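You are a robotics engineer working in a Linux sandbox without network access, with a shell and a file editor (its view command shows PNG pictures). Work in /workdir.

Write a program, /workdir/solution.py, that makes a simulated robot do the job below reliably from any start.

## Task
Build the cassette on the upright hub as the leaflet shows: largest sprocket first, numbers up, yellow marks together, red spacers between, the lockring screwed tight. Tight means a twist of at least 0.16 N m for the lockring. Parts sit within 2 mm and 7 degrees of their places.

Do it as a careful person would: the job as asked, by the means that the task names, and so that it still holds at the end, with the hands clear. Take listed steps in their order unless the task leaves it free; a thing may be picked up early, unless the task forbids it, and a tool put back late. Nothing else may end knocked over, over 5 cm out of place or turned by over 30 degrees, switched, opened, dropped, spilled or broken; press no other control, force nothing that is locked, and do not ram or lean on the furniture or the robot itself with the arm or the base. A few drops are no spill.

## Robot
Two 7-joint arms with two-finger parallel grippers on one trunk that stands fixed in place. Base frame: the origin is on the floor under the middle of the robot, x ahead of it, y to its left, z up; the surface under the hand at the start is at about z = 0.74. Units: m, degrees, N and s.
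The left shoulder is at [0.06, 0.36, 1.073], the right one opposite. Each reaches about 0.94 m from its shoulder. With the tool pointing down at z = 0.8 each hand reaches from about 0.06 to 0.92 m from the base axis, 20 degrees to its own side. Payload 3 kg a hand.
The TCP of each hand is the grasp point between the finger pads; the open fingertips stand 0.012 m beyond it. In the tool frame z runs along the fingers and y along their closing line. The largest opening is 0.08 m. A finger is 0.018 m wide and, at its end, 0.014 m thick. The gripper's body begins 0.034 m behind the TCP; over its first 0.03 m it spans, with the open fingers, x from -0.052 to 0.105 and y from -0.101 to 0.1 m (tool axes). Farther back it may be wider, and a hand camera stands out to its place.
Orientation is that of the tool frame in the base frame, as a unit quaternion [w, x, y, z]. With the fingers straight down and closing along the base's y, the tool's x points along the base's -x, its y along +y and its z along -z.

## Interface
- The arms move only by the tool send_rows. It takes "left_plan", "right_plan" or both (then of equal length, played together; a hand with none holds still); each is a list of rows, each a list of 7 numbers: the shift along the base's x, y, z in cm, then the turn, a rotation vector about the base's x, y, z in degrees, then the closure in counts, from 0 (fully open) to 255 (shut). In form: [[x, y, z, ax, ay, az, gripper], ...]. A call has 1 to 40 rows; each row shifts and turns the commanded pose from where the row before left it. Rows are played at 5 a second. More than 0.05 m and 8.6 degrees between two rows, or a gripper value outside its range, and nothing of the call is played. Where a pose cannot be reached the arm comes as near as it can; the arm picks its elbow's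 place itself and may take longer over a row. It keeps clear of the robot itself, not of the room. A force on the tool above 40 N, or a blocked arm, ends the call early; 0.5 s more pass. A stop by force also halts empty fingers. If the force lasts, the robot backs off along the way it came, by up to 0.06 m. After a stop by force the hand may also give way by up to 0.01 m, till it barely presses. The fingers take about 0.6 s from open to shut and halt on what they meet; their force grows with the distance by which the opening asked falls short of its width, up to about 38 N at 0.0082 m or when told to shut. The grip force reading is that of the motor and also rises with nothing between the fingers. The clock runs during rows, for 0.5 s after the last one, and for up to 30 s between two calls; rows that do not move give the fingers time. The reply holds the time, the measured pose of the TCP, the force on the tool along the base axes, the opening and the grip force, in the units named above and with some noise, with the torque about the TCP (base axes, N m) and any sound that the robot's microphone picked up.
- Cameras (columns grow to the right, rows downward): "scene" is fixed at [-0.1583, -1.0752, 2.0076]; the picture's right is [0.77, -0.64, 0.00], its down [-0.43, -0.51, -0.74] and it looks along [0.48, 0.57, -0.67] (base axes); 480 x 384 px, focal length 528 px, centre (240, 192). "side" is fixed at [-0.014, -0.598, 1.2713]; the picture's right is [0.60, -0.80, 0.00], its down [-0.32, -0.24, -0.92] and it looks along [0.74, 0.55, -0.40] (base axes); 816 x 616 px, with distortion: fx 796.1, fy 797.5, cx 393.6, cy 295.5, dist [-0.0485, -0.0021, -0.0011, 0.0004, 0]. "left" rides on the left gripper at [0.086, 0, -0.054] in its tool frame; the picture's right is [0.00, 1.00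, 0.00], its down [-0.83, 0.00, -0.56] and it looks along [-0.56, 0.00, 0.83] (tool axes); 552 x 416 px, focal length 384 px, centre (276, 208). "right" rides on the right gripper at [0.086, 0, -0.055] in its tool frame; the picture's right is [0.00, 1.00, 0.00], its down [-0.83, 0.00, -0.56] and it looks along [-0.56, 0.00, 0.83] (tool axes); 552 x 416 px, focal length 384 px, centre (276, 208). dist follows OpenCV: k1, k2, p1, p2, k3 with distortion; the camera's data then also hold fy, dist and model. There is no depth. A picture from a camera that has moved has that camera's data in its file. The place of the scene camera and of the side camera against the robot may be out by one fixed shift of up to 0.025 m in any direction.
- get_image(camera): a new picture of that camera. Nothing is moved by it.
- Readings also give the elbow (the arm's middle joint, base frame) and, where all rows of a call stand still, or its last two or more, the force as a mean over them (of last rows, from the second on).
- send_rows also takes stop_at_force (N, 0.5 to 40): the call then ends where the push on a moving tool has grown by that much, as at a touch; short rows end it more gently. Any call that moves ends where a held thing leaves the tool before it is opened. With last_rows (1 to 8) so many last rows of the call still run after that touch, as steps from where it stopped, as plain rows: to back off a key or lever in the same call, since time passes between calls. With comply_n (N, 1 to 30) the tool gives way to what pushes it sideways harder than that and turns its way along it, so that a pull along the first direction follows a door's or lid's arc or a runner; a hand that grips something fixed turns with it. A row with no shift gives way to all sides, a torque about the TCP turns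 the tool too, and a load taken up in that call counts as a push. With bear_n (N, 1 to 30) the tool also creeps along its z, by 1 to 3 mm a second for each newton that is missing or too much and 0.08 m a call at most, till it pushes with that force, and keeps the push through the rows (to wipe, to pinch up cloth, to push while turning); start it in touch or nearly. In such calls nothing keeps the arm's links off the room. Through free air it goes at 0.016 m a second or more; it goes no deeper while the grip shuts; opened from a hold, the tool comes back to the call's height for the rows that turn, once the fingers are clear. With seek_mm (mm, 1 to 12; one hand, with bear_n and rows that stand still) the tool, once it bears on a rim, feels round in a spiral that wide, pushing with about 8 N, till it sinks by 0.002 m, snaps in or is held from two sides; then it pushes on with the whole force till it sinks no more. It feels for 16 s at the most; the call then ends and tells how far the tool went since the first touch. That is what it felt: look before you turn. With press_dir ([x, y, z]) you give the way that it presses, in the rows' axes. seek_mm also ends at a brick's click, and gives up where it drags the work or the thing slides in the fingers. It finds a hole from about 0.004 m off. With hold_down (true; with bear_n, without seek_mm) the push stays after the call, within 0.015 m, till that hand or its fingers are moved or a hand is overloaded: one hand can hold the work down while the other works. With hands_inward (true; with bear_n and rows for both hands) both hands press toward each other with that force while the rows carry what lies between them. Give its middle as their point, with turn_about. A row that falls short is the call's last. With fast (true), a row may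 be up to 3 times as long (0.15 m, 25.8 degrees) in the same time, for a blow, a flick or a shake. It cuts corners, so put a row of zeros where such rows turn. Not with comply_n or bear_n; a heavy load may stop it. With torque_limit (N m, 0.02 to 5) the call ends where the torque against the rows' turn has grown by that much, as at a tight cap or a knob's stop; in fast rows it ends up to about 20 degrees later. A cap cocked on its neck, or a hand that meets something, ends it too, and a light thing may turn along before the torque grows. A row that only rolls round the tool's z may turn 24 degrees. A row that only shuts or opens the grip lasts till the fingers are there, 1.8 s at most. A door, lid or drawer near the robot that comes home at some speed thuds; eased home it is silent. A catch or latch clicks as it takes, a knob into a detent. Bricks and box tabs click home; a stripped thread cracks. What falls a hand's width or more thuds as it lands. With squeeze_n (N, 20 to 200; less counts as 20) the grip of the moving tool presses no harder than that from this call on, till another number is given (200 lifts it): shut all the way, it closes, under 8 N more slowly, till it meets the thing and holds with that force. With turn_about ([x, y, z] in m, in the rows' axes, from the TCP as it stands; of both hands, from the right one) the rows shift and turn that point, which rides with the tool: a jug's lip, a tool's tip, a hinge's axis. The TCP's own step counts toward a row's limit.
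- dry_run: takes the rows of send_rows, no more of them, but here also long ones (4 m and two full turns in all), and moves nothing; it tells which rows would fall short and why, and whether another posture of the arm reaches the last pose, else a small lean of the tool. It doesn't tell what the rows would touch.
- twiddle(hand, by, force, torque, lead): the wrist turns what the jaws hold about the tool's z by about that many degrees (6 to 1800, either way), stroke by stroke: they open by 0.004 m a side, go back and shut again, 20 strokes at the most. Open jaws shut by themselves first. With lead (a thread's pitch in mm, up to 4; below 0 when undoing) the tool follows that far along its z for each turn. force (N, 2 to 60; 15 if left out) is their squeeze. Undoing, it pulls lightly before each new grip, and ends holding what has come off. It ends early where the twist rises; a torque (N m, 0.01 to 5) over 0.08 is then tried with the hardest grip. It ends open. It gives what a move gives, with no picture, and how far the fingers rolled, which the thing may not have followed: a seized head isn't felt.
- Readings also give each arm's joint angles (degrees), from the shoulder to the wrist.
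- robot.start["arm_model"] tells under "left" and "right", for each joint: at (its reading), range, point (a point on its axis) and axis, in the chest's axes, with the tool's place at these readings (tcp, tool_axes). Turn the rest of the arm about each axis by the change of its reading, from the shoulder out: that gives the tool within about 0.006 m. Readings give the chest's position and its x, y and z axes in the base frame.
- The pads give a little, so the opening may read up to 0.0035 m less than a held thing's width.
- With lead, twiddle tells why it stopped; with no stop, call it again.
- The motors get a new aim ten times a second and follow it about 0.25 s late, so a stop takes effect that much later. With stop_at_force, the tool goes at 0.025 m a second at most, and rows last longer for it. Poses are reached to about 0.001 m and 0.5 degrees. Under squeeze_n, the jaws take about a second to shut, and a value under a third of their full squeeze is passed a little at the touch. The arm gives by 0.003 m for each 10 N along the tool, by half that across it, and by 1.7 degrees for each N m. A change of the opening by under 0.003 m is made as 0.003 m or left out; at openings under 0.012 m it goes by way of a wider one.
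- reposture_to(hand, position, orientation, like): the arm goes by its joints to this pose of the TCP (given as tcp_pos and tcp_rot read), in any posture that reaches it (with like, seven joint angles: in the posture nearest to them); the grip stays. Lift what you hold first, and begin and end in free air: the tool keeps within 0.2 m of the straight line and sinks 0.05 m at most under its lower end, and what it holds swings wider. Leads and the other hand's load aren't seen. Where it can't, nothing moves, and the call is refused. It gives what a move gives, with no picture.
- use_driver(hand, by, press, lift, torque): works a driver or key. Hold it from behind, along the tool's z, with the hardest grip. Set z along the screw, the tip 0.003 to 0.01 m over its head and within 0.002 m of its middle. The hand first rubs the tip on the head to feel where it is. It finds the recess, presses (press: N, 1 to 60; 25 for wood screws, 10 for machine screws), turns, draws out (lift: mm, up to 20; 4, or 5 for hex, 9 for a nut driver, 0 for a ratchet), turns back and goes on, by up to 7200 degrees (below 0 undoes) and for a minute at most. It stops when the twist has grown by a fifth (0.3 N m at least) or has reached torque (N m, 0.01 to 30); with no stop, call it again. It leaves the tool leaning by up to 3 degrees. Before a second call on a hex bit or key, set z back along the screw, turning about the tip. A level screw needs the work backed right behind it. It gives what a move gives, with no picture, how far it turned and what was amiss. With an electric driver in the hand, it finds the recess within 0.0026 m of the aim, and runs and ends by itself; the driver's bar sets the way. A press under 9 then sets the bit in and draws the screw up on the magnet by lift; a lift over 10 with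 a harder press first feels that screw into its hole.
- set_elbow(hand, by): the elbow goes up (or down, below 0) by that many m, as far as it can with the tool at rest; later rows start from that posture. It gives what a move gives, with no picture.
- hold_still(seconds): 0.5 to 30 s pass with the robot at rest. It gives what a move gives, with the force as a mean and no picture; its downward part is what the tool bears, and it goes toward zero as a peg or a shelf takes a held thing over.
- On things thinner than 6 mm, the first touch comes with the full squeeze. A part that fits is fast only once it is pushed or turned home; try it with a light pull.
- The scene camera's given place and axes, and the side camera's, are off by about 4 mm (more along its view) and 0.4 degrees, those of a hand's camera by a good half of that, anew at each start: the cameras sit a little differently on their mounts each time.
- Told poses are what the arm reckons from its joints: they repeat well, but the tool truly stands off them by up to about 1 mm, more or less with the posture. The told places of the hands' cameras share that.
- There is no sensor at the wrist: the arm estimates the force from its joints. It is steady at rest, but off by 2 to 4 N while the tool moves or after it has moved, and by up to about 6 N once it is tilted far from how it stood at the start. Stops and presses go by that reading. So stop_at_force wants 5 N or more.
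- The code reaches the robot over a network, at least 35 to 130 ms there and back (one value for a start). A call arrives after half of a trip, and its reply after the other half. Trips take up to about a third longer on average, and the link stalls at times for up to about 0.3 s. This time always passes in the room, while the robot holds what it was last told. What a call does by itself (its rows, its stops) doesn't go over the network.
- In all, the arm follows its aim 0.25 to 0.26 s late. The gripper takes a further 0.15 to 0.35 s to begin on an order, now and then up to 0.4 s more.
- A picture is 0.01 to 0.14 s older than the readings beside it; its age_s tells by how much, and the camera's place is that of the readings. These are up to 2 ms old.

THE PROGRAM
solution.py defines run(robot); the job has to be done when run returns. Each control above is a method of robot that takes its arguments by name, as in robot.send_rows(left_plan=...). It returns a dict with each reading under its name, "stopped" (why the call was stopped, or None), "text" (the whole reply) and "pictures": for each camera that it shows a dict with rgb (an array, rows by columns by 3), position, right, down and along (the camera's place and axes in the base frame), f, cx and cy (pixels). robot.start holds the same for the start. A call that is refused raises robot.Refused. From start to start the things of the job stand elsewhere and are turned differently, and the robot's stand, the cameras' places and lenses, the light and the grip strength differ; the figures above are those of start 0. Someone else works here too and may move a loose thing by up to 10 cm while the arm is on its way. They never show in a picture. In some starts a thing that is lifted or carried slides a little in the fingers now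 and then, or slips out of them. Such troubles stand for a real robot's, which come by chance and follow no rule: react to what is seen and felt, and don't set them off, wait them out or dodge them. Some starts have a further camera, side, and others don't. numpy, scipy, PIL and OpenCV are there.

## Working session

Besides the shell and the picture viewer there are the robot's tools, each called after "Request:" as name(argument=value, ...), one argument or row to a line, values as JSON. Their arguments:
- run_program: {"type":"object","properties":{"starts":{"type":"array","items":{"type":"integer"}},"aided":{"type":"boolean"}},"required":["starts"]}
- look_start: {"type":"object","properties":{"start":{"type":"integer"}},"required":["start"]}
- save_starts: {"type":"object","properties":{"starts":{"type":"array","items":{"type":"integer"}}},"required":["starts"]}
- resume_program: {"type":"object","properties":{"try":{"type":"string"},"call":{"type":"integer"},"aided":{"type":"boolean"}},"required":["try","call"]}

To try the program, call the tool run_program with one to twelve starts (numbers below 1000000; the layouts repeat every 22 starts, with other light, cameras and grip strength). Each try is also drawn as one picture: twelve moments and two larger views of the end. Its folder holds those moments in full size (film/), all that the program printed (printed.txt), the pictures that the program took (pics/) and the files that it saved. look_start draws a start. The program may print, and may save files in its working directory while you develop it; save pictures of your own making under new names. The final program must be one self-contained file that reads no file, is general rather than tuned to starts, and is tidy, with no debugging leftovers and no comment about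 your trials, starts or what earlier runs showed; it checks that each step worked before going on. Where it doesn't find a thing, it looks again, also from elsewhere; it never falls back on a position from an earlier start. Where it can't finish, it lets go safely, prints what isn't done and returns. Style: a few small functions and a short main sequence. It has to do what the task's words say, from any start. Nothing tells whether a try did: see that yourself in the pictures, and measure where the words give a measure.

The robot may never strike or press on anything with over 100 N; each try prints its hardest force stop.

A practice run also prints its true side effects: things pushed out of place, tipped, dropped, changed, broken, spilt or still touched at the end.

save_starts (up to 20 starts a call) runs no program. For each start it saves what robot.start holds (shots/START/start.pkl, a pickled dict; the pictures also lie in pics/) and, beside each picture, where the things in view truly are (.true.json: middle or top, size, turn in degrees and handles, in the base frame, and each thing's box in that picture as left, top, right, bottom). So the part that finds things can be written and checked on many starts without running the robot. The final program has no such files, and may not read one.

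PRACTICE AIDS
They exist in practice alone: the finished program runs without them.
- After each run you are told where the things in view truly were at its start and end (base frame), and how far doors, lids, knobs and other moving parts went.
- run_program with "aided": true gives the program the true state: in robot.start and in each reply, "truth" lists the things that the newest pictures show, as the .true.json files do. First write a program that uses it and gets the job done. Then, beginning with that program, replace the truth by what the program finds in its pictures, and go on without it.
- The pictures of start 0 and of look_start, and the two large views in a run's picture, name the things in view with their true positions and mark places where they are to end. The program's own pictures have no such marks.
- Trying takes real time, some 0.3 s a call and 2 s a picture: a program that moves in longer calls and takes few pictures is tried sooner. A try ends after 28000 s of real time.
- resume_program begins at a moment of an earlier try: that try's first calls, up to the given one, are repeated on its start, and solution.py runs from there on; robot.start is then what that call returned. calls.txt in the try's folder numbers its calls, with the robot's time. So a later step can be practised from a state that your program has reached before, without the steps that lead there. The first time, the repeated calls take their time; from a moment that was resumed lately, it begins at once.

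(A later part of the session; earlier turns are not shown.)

```bash
cd /workdir && ls && wc -l src/*.py && cat mk.py ed.py dev.py sh.py x5.py && cat src/a_geometry.py src/b_vision.py
```

```text
cal0.py
cal_left0.pkl
cal_right0.pkl
core0.py
dev.py
e1.py
e2.py
e3.py
e4.py
e5.py
e6.py
e7.py
e8.py
e9.py
ed.py
hub0.py
hubs.py
kin.py
lib0.py
mk.py
pics
pin0.py
runs
sh.py
shapefit.py
shots
solution.py
src
src_v1
src_v2
start0
t1.py
t2.py
t3.py
t4.py
t5.py
t6.py
t7.py
t8.py
t9.py
v
vis0.py
x1.py
x2.py
x3.py
x4.py
x5.py
x6.py
x7.py
   86 src/a_geometry.py
  221 src/b_vision.py
  163 src/c_hand.py
  168 src/d_find.py
  132 src/e_pick.py
  161 src/f_fit.py
   81 src/g_main.py
   30 src/z_dev.py
 1042 total
import sys,glob,base64,re
s=''.join(open(f).read() for f in sorted(glob.glob('src/[a-y]_*.py')))+open('src/z_dev.py').read()+open(sys.argv[1]).read()
st=None
if len(sys.argv)>2:
    d=glob.glob(f'runs/{sys.argv[2]}*')[0];st=base64.b64encode(open(f'{d}/state_{sys.argv[3]}.pkl','rb').read())
    t=re.search(rf'STATE {sys.argv[3]} clock (\S+)',open(d+'/log.txt').read())[1];print(d,'clock',t)
    L=open(d+'/calls.txt').read().splitlines();print(*[l[:100] for l in L if t in l[:40]][:3],sep='\n')
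open('solution.py','w').write(s+f'\nSTATE={st!r}\n');compile(s,'s','exec')
def sub(f,a,b):
    f='src/'+f if '/' not in f and f[1]=='_' else f
    s=open(f).read(); assert s.count(a)==1,(f,a,s.count(a)); open(f,'w').write(s.replace(a,b))
import pickle,time,glob,json
for f in sorted(glob.glob('src/[ab]_*.py')): exec(open(f).read())
from lib0 import sheet
np.set_printoptions(suppress=True,linewidth=170)
MOUNT0={'left':np.r_[np.array([-1.2,-0.59,1.11])/1000,np.radians([-0.03,0.05,-0.2])],'right':np.r_[np.array([0.77,1.94,2.44])/1000,np.radians([0.06,0.07,0.04])]}
def load(r):
    s=pickle.load(open(glob.glob(f'runs/{r}*')[0]+'/shots.pkl','rb'))
    for p in s.values():
        if 'jpg' in p: p['rgb']=cv2.imdecode(p['jpg'],1)
    return s
def sp(p): return f"{(p.at*1000).round(2)} yaw {azimuth(p.x):.1f} tilt {p.tilt:.1f}@{azimuth(p.z):.0f}"
S={s.teeth:s for s in SPROCKETS}
def overlay(pic,v,items,k=2):
    im=cv2.resize(pic['rgb'],None,fx=k,fy=k,interpolation=cv2.INTER_CUBIC)
    for part,pose in items:
        pts,nr,off=find_edges(v,part,pose,1.5)
        for (x,y),o in zip((v.project(pts)+.5)*k,off): cv2.circle(im,(int(x),int(y)),1,(0,255,0) if abs(o)<.6 else (255,0,255),-1)
        x,y=(v.project(pose.place([.02,0,0]))+.5)*k;cv2.circle(im,(int(x),int(y)),4,(0,0,255),1)
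    return im
from dev import *
import sys
s=load(sys.argv[1]);names=[int(k) for k in sys.argv[2:]]
ims=[s[k]['rgb'].copy() for k in names]
for k,i in zip(names,ims): cv2.putText(i,str(k),(5,25),0,.8,(255,255,0),2)
sheet(ims,2 if len(ims)<5 else 3,'v/a.png')

job=run
def run(robot):
    try: job(robot);log('END')
    finally: save()
"""Builds the cassette on the upright hub and screws the lockring tight.

Sprockets that are wider than the jaws are tipped on their posts and pinched by their faces;
the other parts are taken across their diameter. Every part is measured before it is gripped,
again over the hub, and once more on the stack. Lengths are in m, angles in degrees.
"""
from collections import Counter
from contextlib import suppress

import cv2
import numpy as np
from scipy.ndimage import map_coordinates
from scipy.optimize import least_squares
from scipy.spatial.transform import Rotation

TEETH = (28, 26, 24, 22, 20, 18, 16, 14, 12)
UP = np.array([0.0, 0.0, 1.0])
FINGERTIP = 0.012       # how far the fingers reach beyond the TCP
WIDE_OPEN = 0.08
SPLINE_RADIUS = 0.0173
AXLE_RISE = 0.0026      # the axle's end stands this far over the splines


class Setback(Exception):
    """A step did not work out."""


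# ---------------------------------------------------------------- geometry

def sin(angle):
    return np.sin(np.radians(angle))


def cos(angle):
    return np.cos(np.radians(angle))


def wrap(angle):
    return (angle + 180) % 360 - 180


def heading(angle):
    """Level unit vector(s) at this azimuth."""
    return np.stack([cos(angle), sin(angle), np.zeros_like(angle, float)], -1)


def azimuth(vector):
    return np.degrees(np.arctan2(vector[1], vector[0]))


def turn(axis, angle):
    return Rotation.from_rotvec(np.asarray(axis, float) * angle, degrees=True)


def frame(y, z):
    return Rotation.from_matrix(np.column_stack([np.cross(y, z), y, z]))


class Pose:
    """A place and an orientation. A part's origin is the middle of its top face, x its mark."""

    def __init__(self, at, rot=Rotation.identity()):
        self.at, self.rot = np.array(at, float), rot
        self.x, self.y, self.z = rot.as_matrix().T
        self.tilt = np.degrees(np.arccos(np.clip(self.z[2], -1, 1)))

    def __matmul__(self, other):
        return Pose(self.place(other.at), self.rot * other.rot)

    def __add__(self, shift):
        return Pose(self.at + shift, self.rot)

    def __sub__(self, shift):
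        return Pose(self.at - shift, self.rot)

    def inv(self):
        return Pose(-self.rot.inv().apply(self.at), self.rot.inv())

    def place(self, points):
        return self.at + np.asarray(points) @ self.rot.as_matrix().T

    def turned(self, axis, angle, about=None):
        about, rot = self.at if about is None else about, turn(axis, angle)
        return Pose(about + rot.apply(self.at - about), rot * self.rot)


# ---------------------------------------------------------------- pictures

class View:
    """A hand camera's picture, with the camera's place corrected by its measured mount."""

    def __init__(self, picture, mount, hub=None):
        self.hub = hub
        axes = np.column_stack([picture['right'], picture['down'], picture['along']])
        self.told = Pose(picture['position'], Rotation.from_matrix(axes))
        self.focal, self.middle = picture['f'], np.array([picture['cx'], picture['cy']]) - 0.5
        red, green, blue = cv2.split(cv2.GaussianBlur(np.float32(picture['rgb']), (0, 0), 0.6))
        light = (red + green + blue) / 3
        self.shades = {'light': light, 'dark': -light, 'red': np.maximum(red - 1.3 * green, 0), 'blue': blue - red,
                       'yellow': np.maximum(np.minimum(red, green) - 1.4 * blue, 0),
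                       'not green': 200 * np.minimum(red + blue - 2 * green, 0) / (light + 10)}
        self.size = np.array(red.shape[::-1])
        self.set_mount(mount)

    def set_mount(self, mount):
        camera = self.told @ Pose(mount[:3], Rotation.from_rotvec(mount[3:6]))
        self.at, self.axes = camera.at, camera.rot.as_matrix()

    def project(self, points):
        seen = (points - self.at) @ self.axes
        return self.middle + self.focal * seen[..., :2] / np.maximum(seen[..., 2:], 1e-3)

    def slope(self, points, normals):
        """Pixels by which the points' images move along the normals, per metre of shift."""
        seen = (points - self.at) @ self.axes
        depthward = -np.sum(normals * seen[:, :2], 1) / seen[:, 2]
        return (self.focal / seen[:, 2:] * np.c_[normals, depthward]) @ self.axes.T

    def sample(self, shade, points):
        pixels = self.project(points)
        return map_coordinates(self.shades[shade], [pixels[..., 1], pixels[..., 0]], order=1, mode='nearest')

    def shows(self, points):
        pixels = self.project(points)
        return np.all((pixels > 4) & (pixels < self.size - 5), -1)

    def behind_hub(self, points):
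        if self.hub is None:
            return np.zeros(len(points), bool)
        start, ray = points - self.hub.at + UP * AXLE_RISE, self.at - points
        nearest = -np.sum(start[:, :2] * ray[:, :2], 1) / np.sum(ray[:, :2] ** 2, 1)
        passing = start + ray * np.minimum(np.maximum(nearest, 0), -start[:, 2] / ray[:, 2])[:, None]
        return (start[:, 2] < 0) & (np.hypot(passing[:, 0], passing[:, 1]) < SPLINE_RADIUS)


def mm_grid(half):
    """Points one millimetre apart on a square in the plane z = 0."""
    steps = np.arange(-round(half * 1000), round(half * 1000) + 1) / 1000
    x, y = np.meshgrid(steps, steps)
    return np.stack([x, y, 0 * x], -1)


def band(radii, inner, outer):
    inside = (radii >= inner) & (radii <= outer)
    return inside / inside.sum()


def arc(radius, first, last, count, outward):
    """Edge points on a circle, with the directions that point out of the material."""
    radial = heading(np.linspace(first, last, count))
    return np.c_[radius * radial, outward * radial]


class Ring:
    """A flat round part, known by one shade that sets it off from what lies round it."""

    def __init__(self, name, shade, bore, radius, thickness):
        self.name, self.shade, self.bore, self.radius, self.thickness = name, shade, bore, radius, thickness
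        self.outline = self.draw_outline()
        grid = mm_grid(radius + 0.006)
        self.kernel = self.draw_kernel(np.hypot(grid[..., 0], grid[..., 1]), azimuth(grid.transpose(2, 0, 1)))

    def draw_outline(self):
        circles = [(self.radius, 1), (self.bore, -1)] if self.bore else [(self.radius, 1)]
        return np.vstack([arc(radius, 0, 354, 60, outward) for radius, outward in circles])

    def draw_kernel(self, radii, angles):
        around = band(radii, self.radius + 0.002, self.radius + 0.005)
        if self.bore:
            around = (around + band(radii, self.bore - 0.006, self.bore - 0.002)) / 2
        return band(radii, self.bore, self.radius) - around

    def response(self, flat):
        return cv2.filter2D(flat, -1, np.float32(self.kernel), borderType=cv2.BORDER_REPLICATE)

    def orient(self, view, pose, response):
        return pose


class Sprocket(Ring):
    """A toothed plate, known by the number of its teeth and turned by its yellow mark."""

    def __init__(self, teeth):
        self.teeth, self.pitch_radius = teeth, 0.00635 / sin(180 / teeth)
        super().__init__(f'sprocket {teeth}', 'light', 0.0175, self.pitch_radius + 0.0024, 0.0016)

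    def draw_outline(self):
        seat, flank = np.array([10, 30, 50]), np.array([0.0005, 0.0017, 0.0029, 0.0041])
        roller = np.array([self.pitch_radius, 0, 0])
        tip = self.pitch_radius + 0.0033
        half = np.vstack([np.c_[roller + 0.004 * heading(180 - seat), heading(-seat)],
                          np.c_[roller + 0.004 * heading(114) + np.outer(flank, heading(24)), np.tile(heading(-66), (4, 1))],
                          np.r_[tip * heading(180 / self.teeth - 0.017 / tip), heading(180 / self.teeth)]])
        gap = np.vstack([half, half * [1, -1, 1, 1, -1, 1]]).reshape(-1, 3)
        edges = [turn(UP, 90 + 360 * k / self.teeth).apply(gap).reshape(-1, 6) for k in range(self.teeth)]
        rim = self.pitch_radius - (0.0097 if self.teeth > 20 else 0.0087)
        for window in range(60, 360, 60) if self.teeth >= 20 else ():
            edges += [arc(0.0245, window - 16, window + 16, 8, 1), arc(rim, window - 17, window + 17, 10, -1)]
            for side in (-1, 1):
                spoke = np.outer(np.linspace(0.0265, rim - 0.002, 4), heading(window + side * 20.85))
                edges.append(np.c_[spoke, np.tile(heading(window - side * 69.15), (4, 1))])
        return np.vstack(edges)

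    def draw_kernel(self, radii, angles):
        teeth = band(radii, self.pitch_radius - 0.003, self.pitch_radius + 0.002)
        return -teeth * np.exp(1j * self.teeth * np.radians(angles - 90))

    def response(self, flat):
        real, imaginary = (cv2.filter2D(flat, -1, np.float32(part), borderType=cv2.BORDER_REPLICATE)
                           for part in (self.kernel.real, self.kernel.imag))
        return real + 1j * imaginary

    def orient(self, view, pose, response):
        turns = (np.degrees(np.angle(response)) + 360 * np.arange(self.teeth)) / self.teeth
        reach = min(0.023, self.pitch_radius - 0.0055)
        patch = heading(turns[:, None] + np.linspace(-9, 9, 7))[:, :, None] * np.linspace(0.0175, reach, 4)[:, None]
        yellow = view.sample('yellow', pose.place(patch)).mean((1, 2))
        yellow[np.abs(wrap(turns)).argmin()] += 15      # a hidden mark is taken to be where it was expected
        return pose.turned(pose.z, turns[yellow.argmax()])


SPROCKETS = [Sprocket(teeth) for teeth in TEETH]
SPACER = Ring('spacer', 'red', 0.0176, 0.0205, 0.00256)
LOCKRING = Ring('lockring', 'not green', 0, 0.0202, 0.004)
LOCKRING_ON_STEEL = Ring('lockring', 'dark', 0, 0.0202, 0.004)
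AXLE = Ring('axle', 'light', 0, 0.0085, 0)
ORDER = [part for sprocket in SPROCKETS for part in (sprocket, SPACER)][:-1]


def matches(view, part, plane, reach, count=1):
    """The likeliest poses of the part within reach of the plane's origin, with their scores."""
    grid = mm_grid(reach + part.radius + 0.006)
    points = plane.place(grid)
    response = part.response(view.sample(part.shade, points))
    score = np.abs(response) if np.iscomplexobj(response) else response.copy()
    score *= view.shows(points) & (np.linalg.norm(grid, axis=-1) <= reach)
    found = []
    for _ in range(count):
        best = np.unravel_index(score.argmax(), score.shape)
        found.append((score[best], part.orient(view, Pose(points[best], plane.rot), response[best])))
        score[np.linalg.norm(grid - grid[best], axis=-1) < part.radius] = 0
    return found


def find_edges(view, part, pose, reach):
    """Looks along the outline's normals for edges: points, image normals, offsets in pixels."""
    points, outward = pose.place(part.outline[:, :3]), pose.rot.apply(part.outline[:, 3:])
    to_camera = view.at - points
    wall_shows = np.sum(to_camera * outward, 1) > 0.05 * np.linalg.norm(to_camera, axis=1)
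    points = points - np.outer(wall_shows, pose.z) * part.thickness
    usable = view.shows(points) & ~view.behind_hub(points) & ~(wall_shows & isinstance(part, Sprocket))
    points, outward = points[usable], outward[usable]
    pixels = view.project(points)
    along = view.project(points + 1e-4 * np.cross(pose.z, outward)) - pixels
    normals = along[:, ::-1] * [-1, 1] / (np.linalg.norm(along, axis=1, keepdims=True) + 1e-12)
    normals *= np.sign(np.sum(normals * (view.project(points + 1e-4 * outward) - pixels), 1))[:, None]
    steps = np.arange(-reach - 1, reach + 1.01, 0.25)
    lines = pixels[:, None] + normals[:, None] * steps[:, None]
    profile = map_coordinates(view.shades[part.shade], [lines[..., 1], lines[..., 0]], order=1, mode='nearest')
    drop = profile[:, :-4] - profile[:, 4:]
    if isinstance(part, Sprocket):
        drop *= np.sign(profile[:, :1] - profile[:, -1:])
    peak, row = drop[:, 2:-2].argmax(1) + 2, np.arange(len(drop))
    before, at, after = drop[row, peak - 2], drop[row, peak], drop[row, peak + 2]
    offsets = steps[peak + 2] + 0.5 * np.clip(0.5 * (before - after) / (before - 2 * at + after - 1e-9), -1, 1)
    return points, normals, np.where(at > 5, offsets, 50)


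def refine(view, part, pose, play, lean):
    """Fits the outline to the picture: the pose, and the share of the outline that agrees.

    play and lean tell how well the height and the tilt are known beforehand. The seventh unknown
    is the amount by which blur swells the part's image.
    """
    spread = np.r_[0.01, 0.01, play, np.radians([lean, lean, 5]), 0.3]
    moved, misfit = np.zeros(7), np.zeros(0)
    for reach in (6, 5, 4, 3, 2, 2, 1.5, 1.5):
        points, normals, offsets = find_edges(view, part, pose, reach)
        offsets, slope = offsets - moved[6], view.slope(points, normals)
        jacobian, step = np.c_[slope, np.cross(points - pose.at, slope), np.ones(len(points))], np.zeros(7)
        for _ in range(4):
            weights = 1 / ((0.2 * reach) ** 2 + (offsets - jacobian @ step) ** 2)
            step = np.linalg.solve(jacobian.T @ (jacobian * weights[:, None]) + np.diag(spread ** -2),
                                   jacobian.T @ (weights * offsets) - moved / spread ** 2)
        moved, misfit = moved + step, offsets - jacobian @ step
        pose = Pose(pose.at + step[:3], Rotation.from_rotvec(step[3:6]) * pose.rot)
    return pose, np.sum(np.abs(misfit) < 0.6) / max(len(misfit), 0.3 * len(part.outline))


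def measure(view, part, planes, reach=0.012, play=0.003, lean=4):
    """The best fit of the part near any of the planes: its pose and its quality."""
    found = sorted((matches(view, part, plane, reach)[0] for plane in planes), key=lambda match: -match[0])
    return max((refine(view, part, pose, play, lean) for _, pose in found[:3]), key=lambda fit: fit[1])


def slants(at):
    """Planes through a point: the level one, and leaning ones all round."""
    return [Pose(at)] + [Pose(at).turned(heading(side), tilt) for tilt in (12, 20, 27, 34)
                         for side in np.arange(0, 360, 7 / sin(tilt))]


def follow(view, part, expected, reach):
    """Like measure, for a part that is most likely just where the first plane puts it."""
    near, far = refine(view, part, expected[0], 0.003, 4), measure(view, part, expected, reach)
    return near if near[1] > far[1] + 0.05 else far
```

```bash
cd /workdir && cat src/c_hand.py src/d_find.py
```

```text
# ---------------------------------------------------------------- hands

CAMERA_AT, CAMERA_LOOKS = np.array([0.086, 0, -0.054]), np.array([-0.5614, 0, 0.8275])
TRAVEL_HEIGHT = 0.97
CASSETTE_HULL = np.vstack([radius * heading(np.arange(0, 360, 10)) - UP * depth
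                           for radius, depth in ((0.059, 0.037), (0.027, 0))])


def downward(side, lean):
    """Fingers down, the camera toward the azimuth `side`, the fingers leaning that way by `lean`."""
    return frame(heading(side - 90), sin(lean) * heading(side) - cos(lean) * UP)


def at_least(pose, height):
    return pose + UP * max(0, height - pose.at[2])


class Hand:
    """One arm with its gripper and camera.

    `hub` is the axle's end as this arm has measured it, `aim` the pose that the next rows count
    from, and `way_back` leads to where the thing in the fingers was picked up.
    """

    def __init__(self, robot, side):
        self.robot, self.side, self.outward = robot, side, 1 if side == 'left' else -1
        self.reading, self.opening, self.mount, self.hub = robot.start, WIDE_OPEN, np.zeros(6), None
        self.aim, self.way_back = self.pose, []
        self.shoulder = np.array([0.06, 0.36 * self.outward, 1.073])
        self.home, self.home_joints = Pose([0.58, 0.36 * self.outward, 1.05], downward(45 * self.outward, 0)), None

    @property
    def pose(self):
        turned = Rotation.from_quat(np.roll(self.reading[f'{self.side}_tcp_rot'], -1))
        return Pose(self.reading[f'{self.side}_tcp_pos'], turned)

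    @property
    def width(self):
        return self.reading[f'{self.side}_gripper_width']

    def stances(self, *sides_and_leans):
        """Downward orientations, the camera's side counted outward from straight ahead."""
        return [downward(side * self.outward, lean) for side, lean in sides_and_leans]

    def edgewise(self, direction, pitch):
        """Fingers toward the azimuth `direction` and down by `pitch`, one over the other, camera outward."""
        ahead = heading(direction)
        return frame(self.outward * (sin(pitch) * ahead + cos(pitch) * UP), cos(pitch) * ahead - sin(pitch) * UP)

    def rows(self, poses, step, swing):
        closure, rows, last = 255 * (1 - self.opening / WIDE_OPEN), [], self.aim
        for pose in poses:
            shift, twist = pose.at - last.at, (pose.rot * last.rot.inv()).as_rotvec(degrees=True)
            count = int(max(np.linalg.norm(shift) / step, np.linalg.norm(twist) / swing)) + 1
            rows += [np.r_[shift * 100 / count, twist / count, closure].tolist()] * count
            last = pose
        return rows

    def send(self, rows, **options):
        """Plays the rows; tells whether they ran to their end."""
        for first in range(0, len(rows), 40):
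            self.reading = self.robot.send_rows(**{f'{self.side}_plan': rows[first:first + 40]}, **options)
            log_call(self, options)
            if self.reading['stopped'] or 'short' in self.reading['text']:
                return False
        return True

    def move(self, *poses, step=0.04, **options):
        """Goes through the poses in straight lines; tells whether it came to the last."""
        whole = self.send(self.rows([*poses, poses[-1]], step, 8), **options)
        log_miss(self, poses[-1], whole)
        self.aim = poses[-1] if whole and 'stop_at_force' in options else self.pose
        return whole and np.linalg.norm(self.pose.at - poses[-1].at) < 0.005

    def go(self, *poses, **options):
        if not self.move(*poses, **options):
            raise Setback(self.reading['stopped'] or f'the {self.side} hand fell short')

    def touch(self, lowest):
        """Sinks gently toward the pose, till something bears the tool."""
        self.move(lowest, step=0.002, stop_at_force=8)

    def seek(self, reach):
        """Presses what is held down and feels round for the fit, then pushes it home."""
        self.send(self.rows([self.aim] * 5, 1, 8), bear_n=8, seek_mm=reach, press_dir=[0, 0, -1])
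        self.aim = self.pose

    def grip(self, opening, **options):
        self.opening = float(np.clip(opening, 0, WIDE_OPEN))
        self.send(self.rows([self.aim] * 7, 1, 8), **options)

    def twiddle(self, **options):
        """Turns what lies between the jaws; gives the reason if it stopped early."""
        self.reading = self.robot.twiddle(hand=self.side, **options)
        self.aim, self.opening = self.pose, self.width
        return self.reading['stopped'] or ''

    def reaches(self, *poses):
        return 'short' not in self.robot.dry_run(**{f'{self.side}_plan': self.rows(poses, 4, 360)})['text']

    def clears_hub(self, tool):
        """Whether the gripper's body, at this pose, is clear of the hub with a whole cassette on it."""
        if self.hub is None:
            return True
        x, y, z = tool.inv().place(self.hub.at + CASSETTE_HULL).T
        return not np.any((z < -0.024) & (x > -0.06) & (x < 0.115) & (np.abs(y) < 0.11))

    def roll(self, pose):
        """The camera's side, counted outward from the arm's direction, within the wrist's range."""
        return (self.outward * (azimuth(pose.x) - azimuth(pose.at - self.shoulder)) + 45) % 360 - 45

    def route(self, goal, start=None):
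        """The way to the goal over the top of everything on the table, rolling the way that the wrist can."""
        first, last = at_least(start or self.aim, TRAVEL_HEIGHT), at_least(goal, TRAVEL_HEIGHT)
        swing = self.outward * (self.roll(last) - self.roll(first))
        halfway = Pose((first.at + last.at) / 2, first.rot * turn(UP, -swing / 2))
        return (first, halfway, last, goal) if abs(swing) > 130 else (first, last, goal)

    def look(self):
        return View(self.robot.get_image(camera=self.side)['pictures'][self.side], self.mount, self.hub)

    def look_at(self, target, distance, orientations):
        """A picture with the target in its middle, from the first orientation that is free and in reach."""
        for rot in orientations:
            goal = Pose(target - rot.apply(distance * CAMERA_LOOKS + CAMERA_AT), rot)
            beyond = goal + 0.012 * heading(azimuth(goal.at - self.shoulder))
            if self.clears_hub(goal) and self.reaches(*self.route(goal), beyond) and self.move(*self.route(goal)):
                return self.look()
        return None

    def reposture(self, goal, joints):
        try:
            self.reading = self.robot.reposture_to(hand=self.side, position=goal.at.tolist(), like=joints,
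                                                   orientation=np.roll(goal.rot.as_quat(), 1).tolist())
        except self.robot.Refused as refusal:
            raise Setback(f'the {self.side} arm cannot change its posture: {refusal}')
        self.aim = self.pose

    def park(self):
        """Goes home and takes up the posture that the arm first had there."""
        self.move(*self.route(self.home if self.aim.z[2] < -0.3 else Pose([0.65, self.aim.at[1], 1.08], self.aim.rot)))
        joints = self.reading[f'{self.side}_joint angles']
        self.home_joints = self.home_joints or joints
        if np.abs(np.subtract(joints, self.home_joints)).max() > 20:
            self.reposture(self.home, self.home_joints)

    def release(self, opening, retreat):
        """Opens the fingers and draws them back."""
        self.grip(opening)
        self.way_back = []
        self.move(self.aim - self.aim.z * retreat, step=0.005)

    def clear_away(self):
        """Takes whatever is still in the fingers back to where it came from, and goes home."""
        self.park()
        if self.way_back and self.width > 0.0005:
            self.move(*self.route(self.way_back[0] + UP * 0.03))
            self.move(*self.way_back, step=0.003, stop_at_force=10)
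            self.release(self.width + 0.012, 0.04)
            self.park()
        self.way_back = []


# ---------------------------------------------------------------- finding things

TABLE, MAT, POST = 0.74, 0.75, 0.774        # heights that the searches begin from
HUB_HEIGHT = 0.162
COLLAR = 0.005                              # length of the lockring's thread


def spot(view, part, at, reach):
    """All the places near `at` where the picture shows such a part lying level, with their quality."""
    for floor in (TABLE + COLLAR,) if part is LOCKRING else (POST, MAT):
        plane = Pose([at[0], at[1], floor + part.thickness])
        for _, guess in matches(view, part, plane, reach, 6 if part is SPACER else 2):
            pose, quality = refine(view, part, guess, 0.001 if part is LOCKRING else 0.005, 4)
            if quality > 0.65 and pose.tilt < 8:
                yield quality, part, pose


def spot_fallen(view, part, at, reach):
    """Like spot, for a part that may lean any way."""
    for _, guess in matches(view, part, Pose([at[0], at[1], (MAT + POST) / 2]), reach, 10 if part is SPACER else 5):
        pose, quality = measure(view, part, slants(guess.at), reach=0.025, play=0.01, lean=8)
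        if quality > 0.65 and TABLE - 0.005 < pose.at[2] < POST + 0.02:
            yield quality, part, pose


def distinct(sightings):
    """The best of the sightings at each place."""
    found = []
    for quality, part, pose in sorted(sightings, key=lambda sighting: -sighting[0]):
        if all(np.linalg.norm((pose.at - other.at)[:2]) > 0.025 for _, other in found):
            found.append((part, pose))
    return found


def along_row(pose, loose):
    """A spacer's pose, with x along the row in which it lies."""
    gaps = [other.at - pose.at for part, other in loose if part is SPACER and other is not pose]
    return pose.turned(pose.z, azimuth(min(gaps, key=np.linalg.norm)) - azimuth(pose.x)) if gaps else pose


def calibrate(hand, sprocket, pose):
    """Finds how the camera sits on the hand from pictures of one sprocket taken all round."""
    sightings = []
    for side, lean, distance in ((0, -10, 0.16), (0, 28, 0.14), (45, 10, 0.13), (90, -10, 0.14), (90, 25, 0.16),
                                 (135, 10, 0.2), (175, 25, 0.14), (175, -10, 0.16), (90, 8, 0.22)):
        view = hand.look_at(pose.at, distance, hand.stances((side, lean)))
        seen, quality = measure(view, sprocket, [pose]) if view else (None, 0)
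        if quality > 0.7:
            points, normals, offsets = find_edges(view, sprocket, seen, 1.5)
            good = np.abs(offsets) < 1
            sightings.append((view, seen.inv().place(points[good]), normals[good],
                              np.sum(view.project(points[good]) * normals[good], 1) + offsets[good]))

    def misfit(unknowns):
        plate = Pose(pose.at + unknowns[6:9], turn(UP, azimuth(pose.x) + np.degrees(unknowns[9])))
        for view, *_ in sightings:
            view.set_mount(unknowns[:6])
        return np.concatenate([np.sum(view.project(plate.place(points)) * normals, 1) + unknowns[10] - edges
                               for view, points, normals, edges in sightings])

    if len(sightings) < 7:
        return False
    fit = least_squares(misfit, np.zeros(11), loss='soft_l1', f_scale=0.3, x_scale=[1e-3] * 3 + [1e-2] * 3 + [1e-3] * 3 + [1e-2, 1])
    log('calibrate', hand.side, len(sightings), fit.x[:3] * 1000, np.degrees(fit.x[3:6]), np.percentile(np.abs(fit.fun), [50, 95]), (pose.at + fit.x[6:9]) * 1000)
    if np.percentile(np.abs(fit.fun), 95) > 2:
        return False
    hand.mount = fit.x[:6]
    return True


def blue_plate(view, at):
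    """The middle of the hub's blue stand, if the picture shows all of it."""
    points = Pose([at[0], at[1], TABLE + 0.006]).place(mm_grid(0.25))
    blue = view.sample('blue', points) * view.shows(points)
    mask = cv2.morphologyEx(np.uint8(blue > 0.65 * np.percentile(blue, 99.7)), cv2.MORPH_OPEN, np.ones((5, 5)))
    if not mask.any():
        return None
    (column, row), sides, _ = cv2.minAreaRect(cv2.findNonZero(mask))
    return points[round(row), round(column)] if np.allclose(sorted(sides), (80, 110), atol=15) else None


def crossing(views, points):
    """Where the lines of sight from the cameras to the points meet."""
    rays = [(point - view.at) / np.linalg.norm(point - view.at) for view, point in zip(views, points)]
    across = [np.eye(3) - np.outer(ray, ray) for ray in rays]
    return np.linalg.solve(sum(across), sum(matrix @ view.at for matrix, view in zip(across, views)))


def groove_azimuth(view, top):
    """The direction of the hub's yellow groove, from the yellow on its rim."""
    angles = np.arange(0, 360, 0.25)
    rim = top - UP * AXLE_RISE + heading(angles)[:, None] * np.linspace(0.015, 0.0158, 3)[:, None]
    yellow = view.sample('yellow', rim).mean(1)
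    log('groove', azimuth(heading(angles[yellow > yellow.max() / 2]).mean(0)), (yellow > yellow.max() / 2).sum() / 4, yellow.max())
    return azimuth(heading(angles[yellow > yellow.max() / 2]).mean(0))


def locate_hub(hand):
    """Measures the axle's end, with x toward the yellow groove, slantwise from several sides."""
    views, ends, guess = [], [], hand.hub.at
    for stances in ([(0, 5), (0, 12)], [(0, 58)], [(70, 0), (50, 10), (30, 10)], [(130, -8), (160, -8)], [(-20, 8), (-10, 15)]):
        view = hand.look_at(guess, 0.16, hand.stances(*stances))
        end, quality = measure(view, AXLE, [Pose(guess)], reach=0.025, play=0.001, lean=0.01) if view else (None, 0)
        log('axle', end and end.at * 1000, quality)
        if quality > 0.7:
            views.append(view)
            ends.append(end.at)
            guess = end.at
    if len(views) < 3:
        raise Setback('the end of the hub was not made out')
    grooves = [groove_azimuth(view, end) for view, end in zip(views, ends)]
    hand.hub = Pose(crossing(views, ends), turn(UP, grooves[0] + np.median(wrap(np.array(grooves) - grooves[0]))))
    log('hub', hand.hub)


class Bench:
    """The two hands, where the loose parts were last seen, and what is on the hub."""

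    def __init__(self, robot):
        self.hands = [Hand(robot, 'left'), Hand(robot, 'right')]
        self.loose, self.stack, self.in_work = [], [], None

    def other(self, hand):
        return self.hands[hand is self.hands[0]]

    @property
    def nearest(self):
        """The hand that has the shorter way to the hub."""
        return min(self.hands, key=lambda hand: np.linalg.norm(hand.hub.at - hand.shoulder))

    def clear_away(self):
        for hand in sorted(self.hands, key=lambda hand: bool(hand.way_back)):
            hand.clear_away()

    def survey(self):
        """Looks over the whole table, each hand over its own half, for the parts that are still to be fitted."""
        views, wanted = [], Counter(ORDER[len(self.stack):] + [LOCKRING])
        for hand in self.hands:
            for x, y in (0.8, 0.3), (0.66, 0.36), (0.66, 0.18), (0.72, 0.0):
                at = np.array([x, y * hand.outward, POST])
                views.append((hand.look_at(at, 0.34, hand.stances((0, 12), (0, 22), (0, 32))), at))
            hand.park()
        views = [(view, at) for view, at in views if view]
        sightings = [each for view, at in views for part in wanted for each in spot(view, part, at, 0.27)]
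        missing = wanted - Counter(part for part, _ in distinct(sightings))
        sightings += [each for view, at in views for part in missing for each in spot_fallen(view, part, at, 0.27)]
        found = distinct(sightings)
        self.loose = [(part, along_row(pose, found) if part is SPACER else pose) for part, pose in found]
        log('survey missing', [part.name for part in missing]); [log(' ', part.name, pose) for part, pose in found if part in missing or part is LOCKRING]
        return views

    def prepare(self):
        """Finds the parts, the cameras' mounts and the hub."""
        for hand in self.hands:
            hand.park()
        stands = [stand for view, at in self.survey() if (stand := blue_plate(view, at)) is not None]
        if not stands:
            raise Setback('the hub was not found')
        for hand in self.hands:
            hand.hub = Pose(np.r_[stands[0][:2], TABLE + HUB_HEIGHT])
            handy = hand.hub.at + [-0.08, 0.28 * hand.outward, 0]
            targets = sorted((item for item in self.loose if item[0] in SPROCKETS[:7]), key=lambda item: np.linalg.norm(item[1].at - handy))
            if not any(calibrate(hand, *target) for target in targets[:3]):
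                raise Setback(f'the {hand.side} camera could not be measured')
            locate_hub(hand)
            hand.park()
```

```bash
cd /workdir && cat src/e_pick.py src/f_fit.py
```

```text
# ---------------------------------------------------------------- taking parts

PINCH_PITCH, PINCH_DEPTH = 62, 0.014


def inspect(hand, sprocket, pose):
    """Measures a big sprocket from close by."""
    view = hand.look_at(pose.at, 0.17, [hand.edgewise(azimuth(-pose.x), pitch) for pitch in (90, 80, 70, 60)])
    pose, quality = measure(view, sprocket, slants(pose.at), reach=0.035) if view else (None, 0)
    log('inspect', sprocket.name, pose, quality)
    if quality < 0.6:
        raise Setback(f'{sprocket.name} is not where it was')
    return pose


def tip_over(hand, sprocket, pose):
    """Pushes the marked side up and over with one finger, till the far side rests on the mat."""
    ahead, opening = heading(azimuth(-pose.x)), 0.055
    rim = Pose(pose.at - UP * sprocket.thickness - ahead * sprocket.radius, hand.edgewise(azimuth(ahead), 72))
    touch = rim @ Pose([0, hand.outward * opening / 2, -0.001])
    hand.opening = opening
    hand.go(touch - ahead * 0.004 + UP * 0.04)
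    hand.go(touch - ahead * 0.004, step=0.01)
    push = ((0.001, 0), (0.003, 0.006), (0.008, 0.01), (0.012, 0.012), (0.004, 0.02))
    for forward, up in push:
        hand.move(touch + ahead * forward + UP * up, step=0.002)
    hand.go(touch + ahead * 0.004 + UP * 0.06)


def pinch(hand, sprocket, pose):
    """Takes a leaning sprocket by its high rim and swings it up on its foot into line with the fingers."""
    ahead = heading(azimuth(pose.z))
    uphill = sin(pose.tilt) * UP - cos(pose.tilt) * ahead
    foot, hinge = pose.at - pose.z * sprocket.thickness - uphill * sprocket.radius, np.cross(UP, ahead)

    def gap(tilt):
        return (PINCH_DEPTH * sin(PINCH_PITCH - tilt) + sprocket.thickness) / cos(PINCH_PITCH - tilt)

    def station(tilt):
        rim = foot + turn(hinge, tilt - pose.tilt).apply(2 * sprocket.radius * uphill)
        return Pose(rim, hand.edgewise(azimuth(ahead), PINCH_PITCH)) @ Pose([0, hand.outward * gap(tilt) / 2, PINCH_DEPTH - FINGERTIP])

    start = station(pose.tilt)
    hand.opening = gap(pose.tilt) + 0.008
    hand.go(start - start.z * 0.05, start - start.z * 0.02)
    hand.go(start, step=0.004)
    hand.grip(0, squeeze_n=20)
    swing = [station(tilt) for tilt in np.linspace(pose.tilt, PINCH_PITCH, 5)]
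    hand.way_back = swing[::-1]
    hand.move(*swing[1:], step=0.003)
    hand.go(swing[-1] + UP * 0.03, step=0.01, squeeze_n=200)
    log('  width', hand.width)
    if not 0.0005 < hand.width < 0.004:
        raise Setback(f'{sprocket.name} did not come with the hand')
    return swing[-1].inv() @ pose.turned(hinge, PINCH_PITCH - pose.tilt, foot)


def take_by_faces(hand, sprocket, pose):
    """Picks up a sprocket that is too wide for the jaws; gives its pose in the hand."""
    pose = inspect(hand, sprocket, pose)
    if pose.tilt < 10:
        tip_over(hand, sprocket, pose)
        pose = inspect(hand, sprocket, pose)
    if pose.tilt < 10:
        raise Setback(f'{sprocket.name} did not tip')
    return pinch(hand, sprocket, pose)


POST_WIDTH = 0.0388     # with a smaller opening the jaws bear on a spacer's post too


def level(pose):
    return Pose(pose.at, turn(UP, azimuth(pose.x)))


def grips(part, lean):
    """The sides, counted from the part's x, from which it lies well in the jaws, and the depth of the fingertips."""
    if isinstance(part, Sprocket):
        return np.r_[126:247:20, -54:67:20], 0.0035
    return np.arange(0, 360, 45), 0.0047 + 0.00015 * lean


def plan_grip(hand, part, pose):
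    """A grip across the part, leaning as little as it can, that suits both its place and the hub."""
    away, mark = azimuth(hand.hub.at - hand.shoulder), azimuth(hand.hub.x)
    for lean in range(0, 22, 3):
        sides, depth = grips(part, lean)
        for side in sorted(sides, key=lambda side: abs(wrap(side + mark - away - 20 * hand.outward))):
            slant = lean * np.sign(cos(side + mark - away))
            grip = Pose(-UP * part.thickness / 2, downward(side, slant)) @ Pose(UP * (depth - part.thickness / 2 - FINGERTIP))
            pick, place = level(pose) @ grip, hand.hub @ grip + heading(away) * 0.015
            if -18 < hand.roll(pick) < 288 and hand.clears_hub(pick) and hand.reaches(*hand.route(pick), *hand.route(place - UP * 0.03, pick)):
                log('grip', part.name, 'side', round(wrap(side + mark)), 'lean', slant)
                return grip
    raise Setback(f'{part.name} is out of reach')


def close_on(hand, part, pose, grip):
    """Shuts the jaws on the part, turning a little further each time that they meet its post."""
    wide = hand.opening
    for twist in (0, 22, -11, 11):
        goal = level(pose).turned(UP, twist) @ grip
        hand.go(goal + UP * 0.008, step=0.02)
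        hand.go(goal, step=0.002, stop_at_force=10)
        hand.grip(0, squeeze_n=200)
        log('  miss', (hand.pose.at - goal.at) * 1000, 'gripped', hand.width)
        if part is not SPACER or hand.width > POST_WIDTH:
            hand.way_back = [goal]
            return
        hand.grip(wide)
    raise Setback('the fingers take the post, not the spacer')


def take_across(hand, part, pose):
    """Picks a part up by its rim; gives its pose in the hand."""
    if not isinstance(part, Sprocket):
        pose = pose.turned(UP, 45 * round(wrap(azimuth(hand.hub.x) - azimuth(pose.x)) / 45))
    grip = plan_grip(hand, part, pose)
    hand.opening = min(2 * part.radius + 0.016, WIDE_OPEN)
    hand.go(*hand.route(level(pose) @ grip + UP * 0.05))
    pose, quality = measure(hand.look(), part, [pose], reach=0.02, play=0.0003 if part is LOCKRING else 0.003)
    log('take', part.name, pose, quality)
    if quality < 0.55:
        raise Setback(f'{part.name} is not where it was')
    close_on(hand, part, pose, grip)
    hand.go(hand.aim + UP * 0.01, hand.aim + UP * 0.03, step=0.005)
    log('  width', hand.width)
    if abs(hand.width - 2 * part.radius) > 0.005:
        raise Setback(f'{part.name} did not come with the hand')
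    return grip.inv()


# ---------------------------------------------------------------- building the stack

FIRST_SEAT = 0.0374         # from the axle's end down to the shoulder that bears the stack
FINGER_THICKNESS = 0.014
WRIST_OVER = [45, 48, -12, 100, -135, 60, 70]       # joint angles with the wrist above a level tool


def seat_height(stack):
    """The height of the top of these parts on the hub, from the axle's end."""
    return sum(part.thickness for part in stack) - FIRST_SEAT


def hub_in(view, eyes):
    """The hub's pose as this picture has it."""
    end, quality = measure(view, AXLE, [eyes.hub], reach=0.003, play=0.0002, lean=0.01)
    return Pose(end.at, eyes.hub.rot) if quality > 0.6 else eyes.hub


def sight(eyes, hand, part, hold):
    """Measures the held part and the axle in one picture: the part's pose in the hand, and the hub's pose."""
    view, expected = eyes.look(), hand.pose @ hold
    pose, quality = follow(view, part, [expected.turned(hand.pose.y, angle) for angle in (0, -7, 7)], 0.015)
    hub = hub_in(view, eyes)
    log('  sight rel', (pose.at - hub.at) * 1000, 'yaw', round(wrap(azimuth(pose.x) - azimuth(eyes.hub.x)), 1), 'tilt', round(pose.tilt, 1), round(azimuth(pose.z)), round(quality, 2), 'axle', (hub.at - eyes.hub.at) * 1000, 'moved', (expected.inv() @ pose).at * 1000)
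    if quality < 0.35 or hand.width < 0.0005:
        raise Setback(f'{part.name} is not in the hand')
    return hand.pose.inv() @ pose, hub


def centre(eyes, hand, part, hold, height):
    """Brings the held part level over the hub, mark to groove, its top at this height."""
    for _ in range(4):
        hold, hub = sight(eyes, hand, part, hold)
        error = (hub + UP * height).inv() @ hand.pose @ hold
        if np.hypot(*error.at[:2]) < 0.0006 and abs(error.at[2]) < 0.002 and error.rot.magnitude() < 0.025:
            break
        hand.go((hub + UP * height) @ hold.inv(), step=0.004)
    return hold, hub


def thread_on(eyes, hand, part, hold, release):
    """Lowers the held part onto the splines till its top is at the height `release`."""
    on_rim = part.thickness - AXLE_RISE
    for attempt in range(5):
        hold, hub = centre(eyes, hand, part, hold, on_rim + 0.002)
        through = max(on_rim - 0.003, release + 0.0008)
        hand.move((hub + UP * (through - 0.002)) @ hold.inv(), step=0.002, stop_at_force=10)
        if (hand.pose @ hold).at[2] > hub.at[2] + through and (attempt or part is not SPACER):
            hand.seek(3)
        reached = (hand.pose @ hold).at[2] - hub.at[2]
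        log('  reached', (hub.inv() @ hand.pose @ hold).at * 1000, 'release', release)
        if reached < through:
            hand.move(hand.pose - UP * (reached - release), step=0.004, stop_at_force=10)
            return
        hand.go((hub + UP * (on_rim + 0.004)) @ hold.inv(), step=0.004)
    raise Setback(f'{part.name} does not go onto the splines')


def watch_hub(eyes, distance):
    view = eyes.look_at(eyes.hub.at, distance, eyes.stances((0, 10), (0, 16), (30, 10), (60, -5), (0, 25)))
    if not view:
        raise Setback('the hub cannot be watched')
    return view


def put_on_by_faces(bench, hand, sprocket, hold):
    """Threads a pinched sprocket on under the other hand's camera, and draws the fingers out sideways."""
    eyes = bench.other(hand)
    goal = (eyes.hub + UP * 0.012) @ hold.inv()
    hand.go(at_least(hand.aim, 1.0), Pose([0.65, 0.25 * hand.outward, 1.08], hand.aim.rot))
    hand.reposture(Pose([0.65, goal.at[1], 1.08], goal.rot), WRIST_OVER)
    hand.go(*hand.route(goal))
    watch_hub(eyes, 0.2)
    room = FINGER_THICKNESS + 0.004 - SPACER.thickness if bench.stack else 0.001
    thread_on(eyes, hand, sprocket, hold, seat_height(bench.stack + [sprocket]) + room)
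    hand.release(0.006, 0.06)
    eyes.park()


def put_on_across(bench, hand, part, hold):
    """Threads a part on under the hand's own camera and lets it go just over its seat."""
    hand.go(*hand.route((hand.hub + UP * (part.thickness + 0.004)) @ hold.inv()))
    grip = hold.inv()
    corner = FINGERTIP * -grip.z[2] + 0.009 * abs(grip.x[2]) - grip.at[2]
    below = part.thickness + SPACER.thickness * (part is not SPACER)
    thread_on(hand, hand, part, hold, seat_height(bench.stack + [part]) + max(0, corner - below + 0.0005))
    hand.release(2 * part.radius + 0.008, 0)
    hand.go(hand.aim + UP * 0.05, step=0.01)


def on_hub(hand, part, seat):
    """Looks for the part on the hub: its pose as seen from its seat, and the quality of the fit."""
    view = watch_hub(hand, 0.16)
    seat = hub_in(view, hand) + UP * seat
    rises = np.arange(0, hand.hub.at[2] - seat.at[2] + 0.006, 0.004)
    slants = [seat] + [seat.turned(heading(side), 10) for side in range(0, 360, 45)]
    pose, quality = follow(view, part, [plane + UP * rise for rise in rises for plane in slants], 0.003)
    log('SEAT', part.name, (pose.at - seat.at) * 1000, 'yaw', round(wrap(azimuth(pose.x) - azimuth(seat.x)), 1), 'tilt', round(pose.tilt, 1), round(azimuth(pose.z)), round(quality, 2))
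    return seat.inv() @ pose, quality


def press(hand, direction, height, opening):
    """Straddles the hub along this azimuth and presses down; gives the tool's pose as it bears."""
    side = (hand.outward * (direction + 90) + 10) % 180 - 10
    over = Pose(hand.hub.at + UP * FINGERTIP, hand.stances((side, 0))[0])
    hand.opening = opening
    hand.go(*hand.route(over + UP * 0.025))
    hand.go(over + UP * 0.015)
    hand.touch(over + UP * (height - 0.007))
    bearing = over + UP * (hand.pose.at[2] - over.at[2])
    log('  pressed', (bearing.at[2] - over.at[2] - height) * 1000)
    hand.release(opening + 0.006, 0.05)
    return bearing


def settle(bench, part):
    """Sees that the part lies on its seat, and presses it home if it hangs on the splines."""
    hand, seat = bench.nearest, seat_height(bench.stack + [part])
    for attempt in range(4):
        error, quality = on_hub(hand, part, seat)
        if quality > 0.45 and -0.004 < error.at[2] < 0.0015 and (part is SPACER or error.tilt < 4 and abs(azimuth(error.x)) < 5):
            return hand.park()
        press(hand, azimuth(hand.hub.x) + azimuth(error.z) + 20 * attempt, seat, 2 * SPLINE_RADIUS + 0.003)
    raise Setback(f'{part.name} does not lie on its seat')


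def choose(bench, part):
    """A loose part of this kind and the hand on its side; the hand that is farther from the hub comes first."""
    choices = [(bench.hands[int(pose.at[1] < bench.nearest.hub.at[1])], pose) for kind, pose in bench.loose if kind is part]
    if not choices:
        raise Setback(f'{part.name} was not found')
    hand, pose = min(choices, key=lambda choice: choice[0] is bench.nearest)
    log('=====', part.name, hand.side)
    bench.loose.remove((part, pose))
    bench.in_work = pose
    return hand, pose


def is_on_hub(bench, part, seat):
    """Whether an earlier attempt has left the part on the hub."""
    if not bench.in_work:
        return False
    _, quality = on_hub(bench.nearest, part, seat)
    bench.nearest.park()
    return quality > 0.6


def fit(bench, part):
    """Puts a sprocket or a spacer on the stack."""
    if not is_on_hub(bench, part, seat_height(bench.stack + [part])):
        hand, pose = choose(bench, part)
        if 2 * part.radius > WIDE_OPEN:
            put_on_by_faces(bench, hand, part, take_by_faces(hand, part, pose))
        else:
            put_on_across(bench, hand, part, take_across(hand, part, pose))
        hand.park()
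    settle(bench, part)
    bench.stack.append(part)
    bench.in_work = None
```

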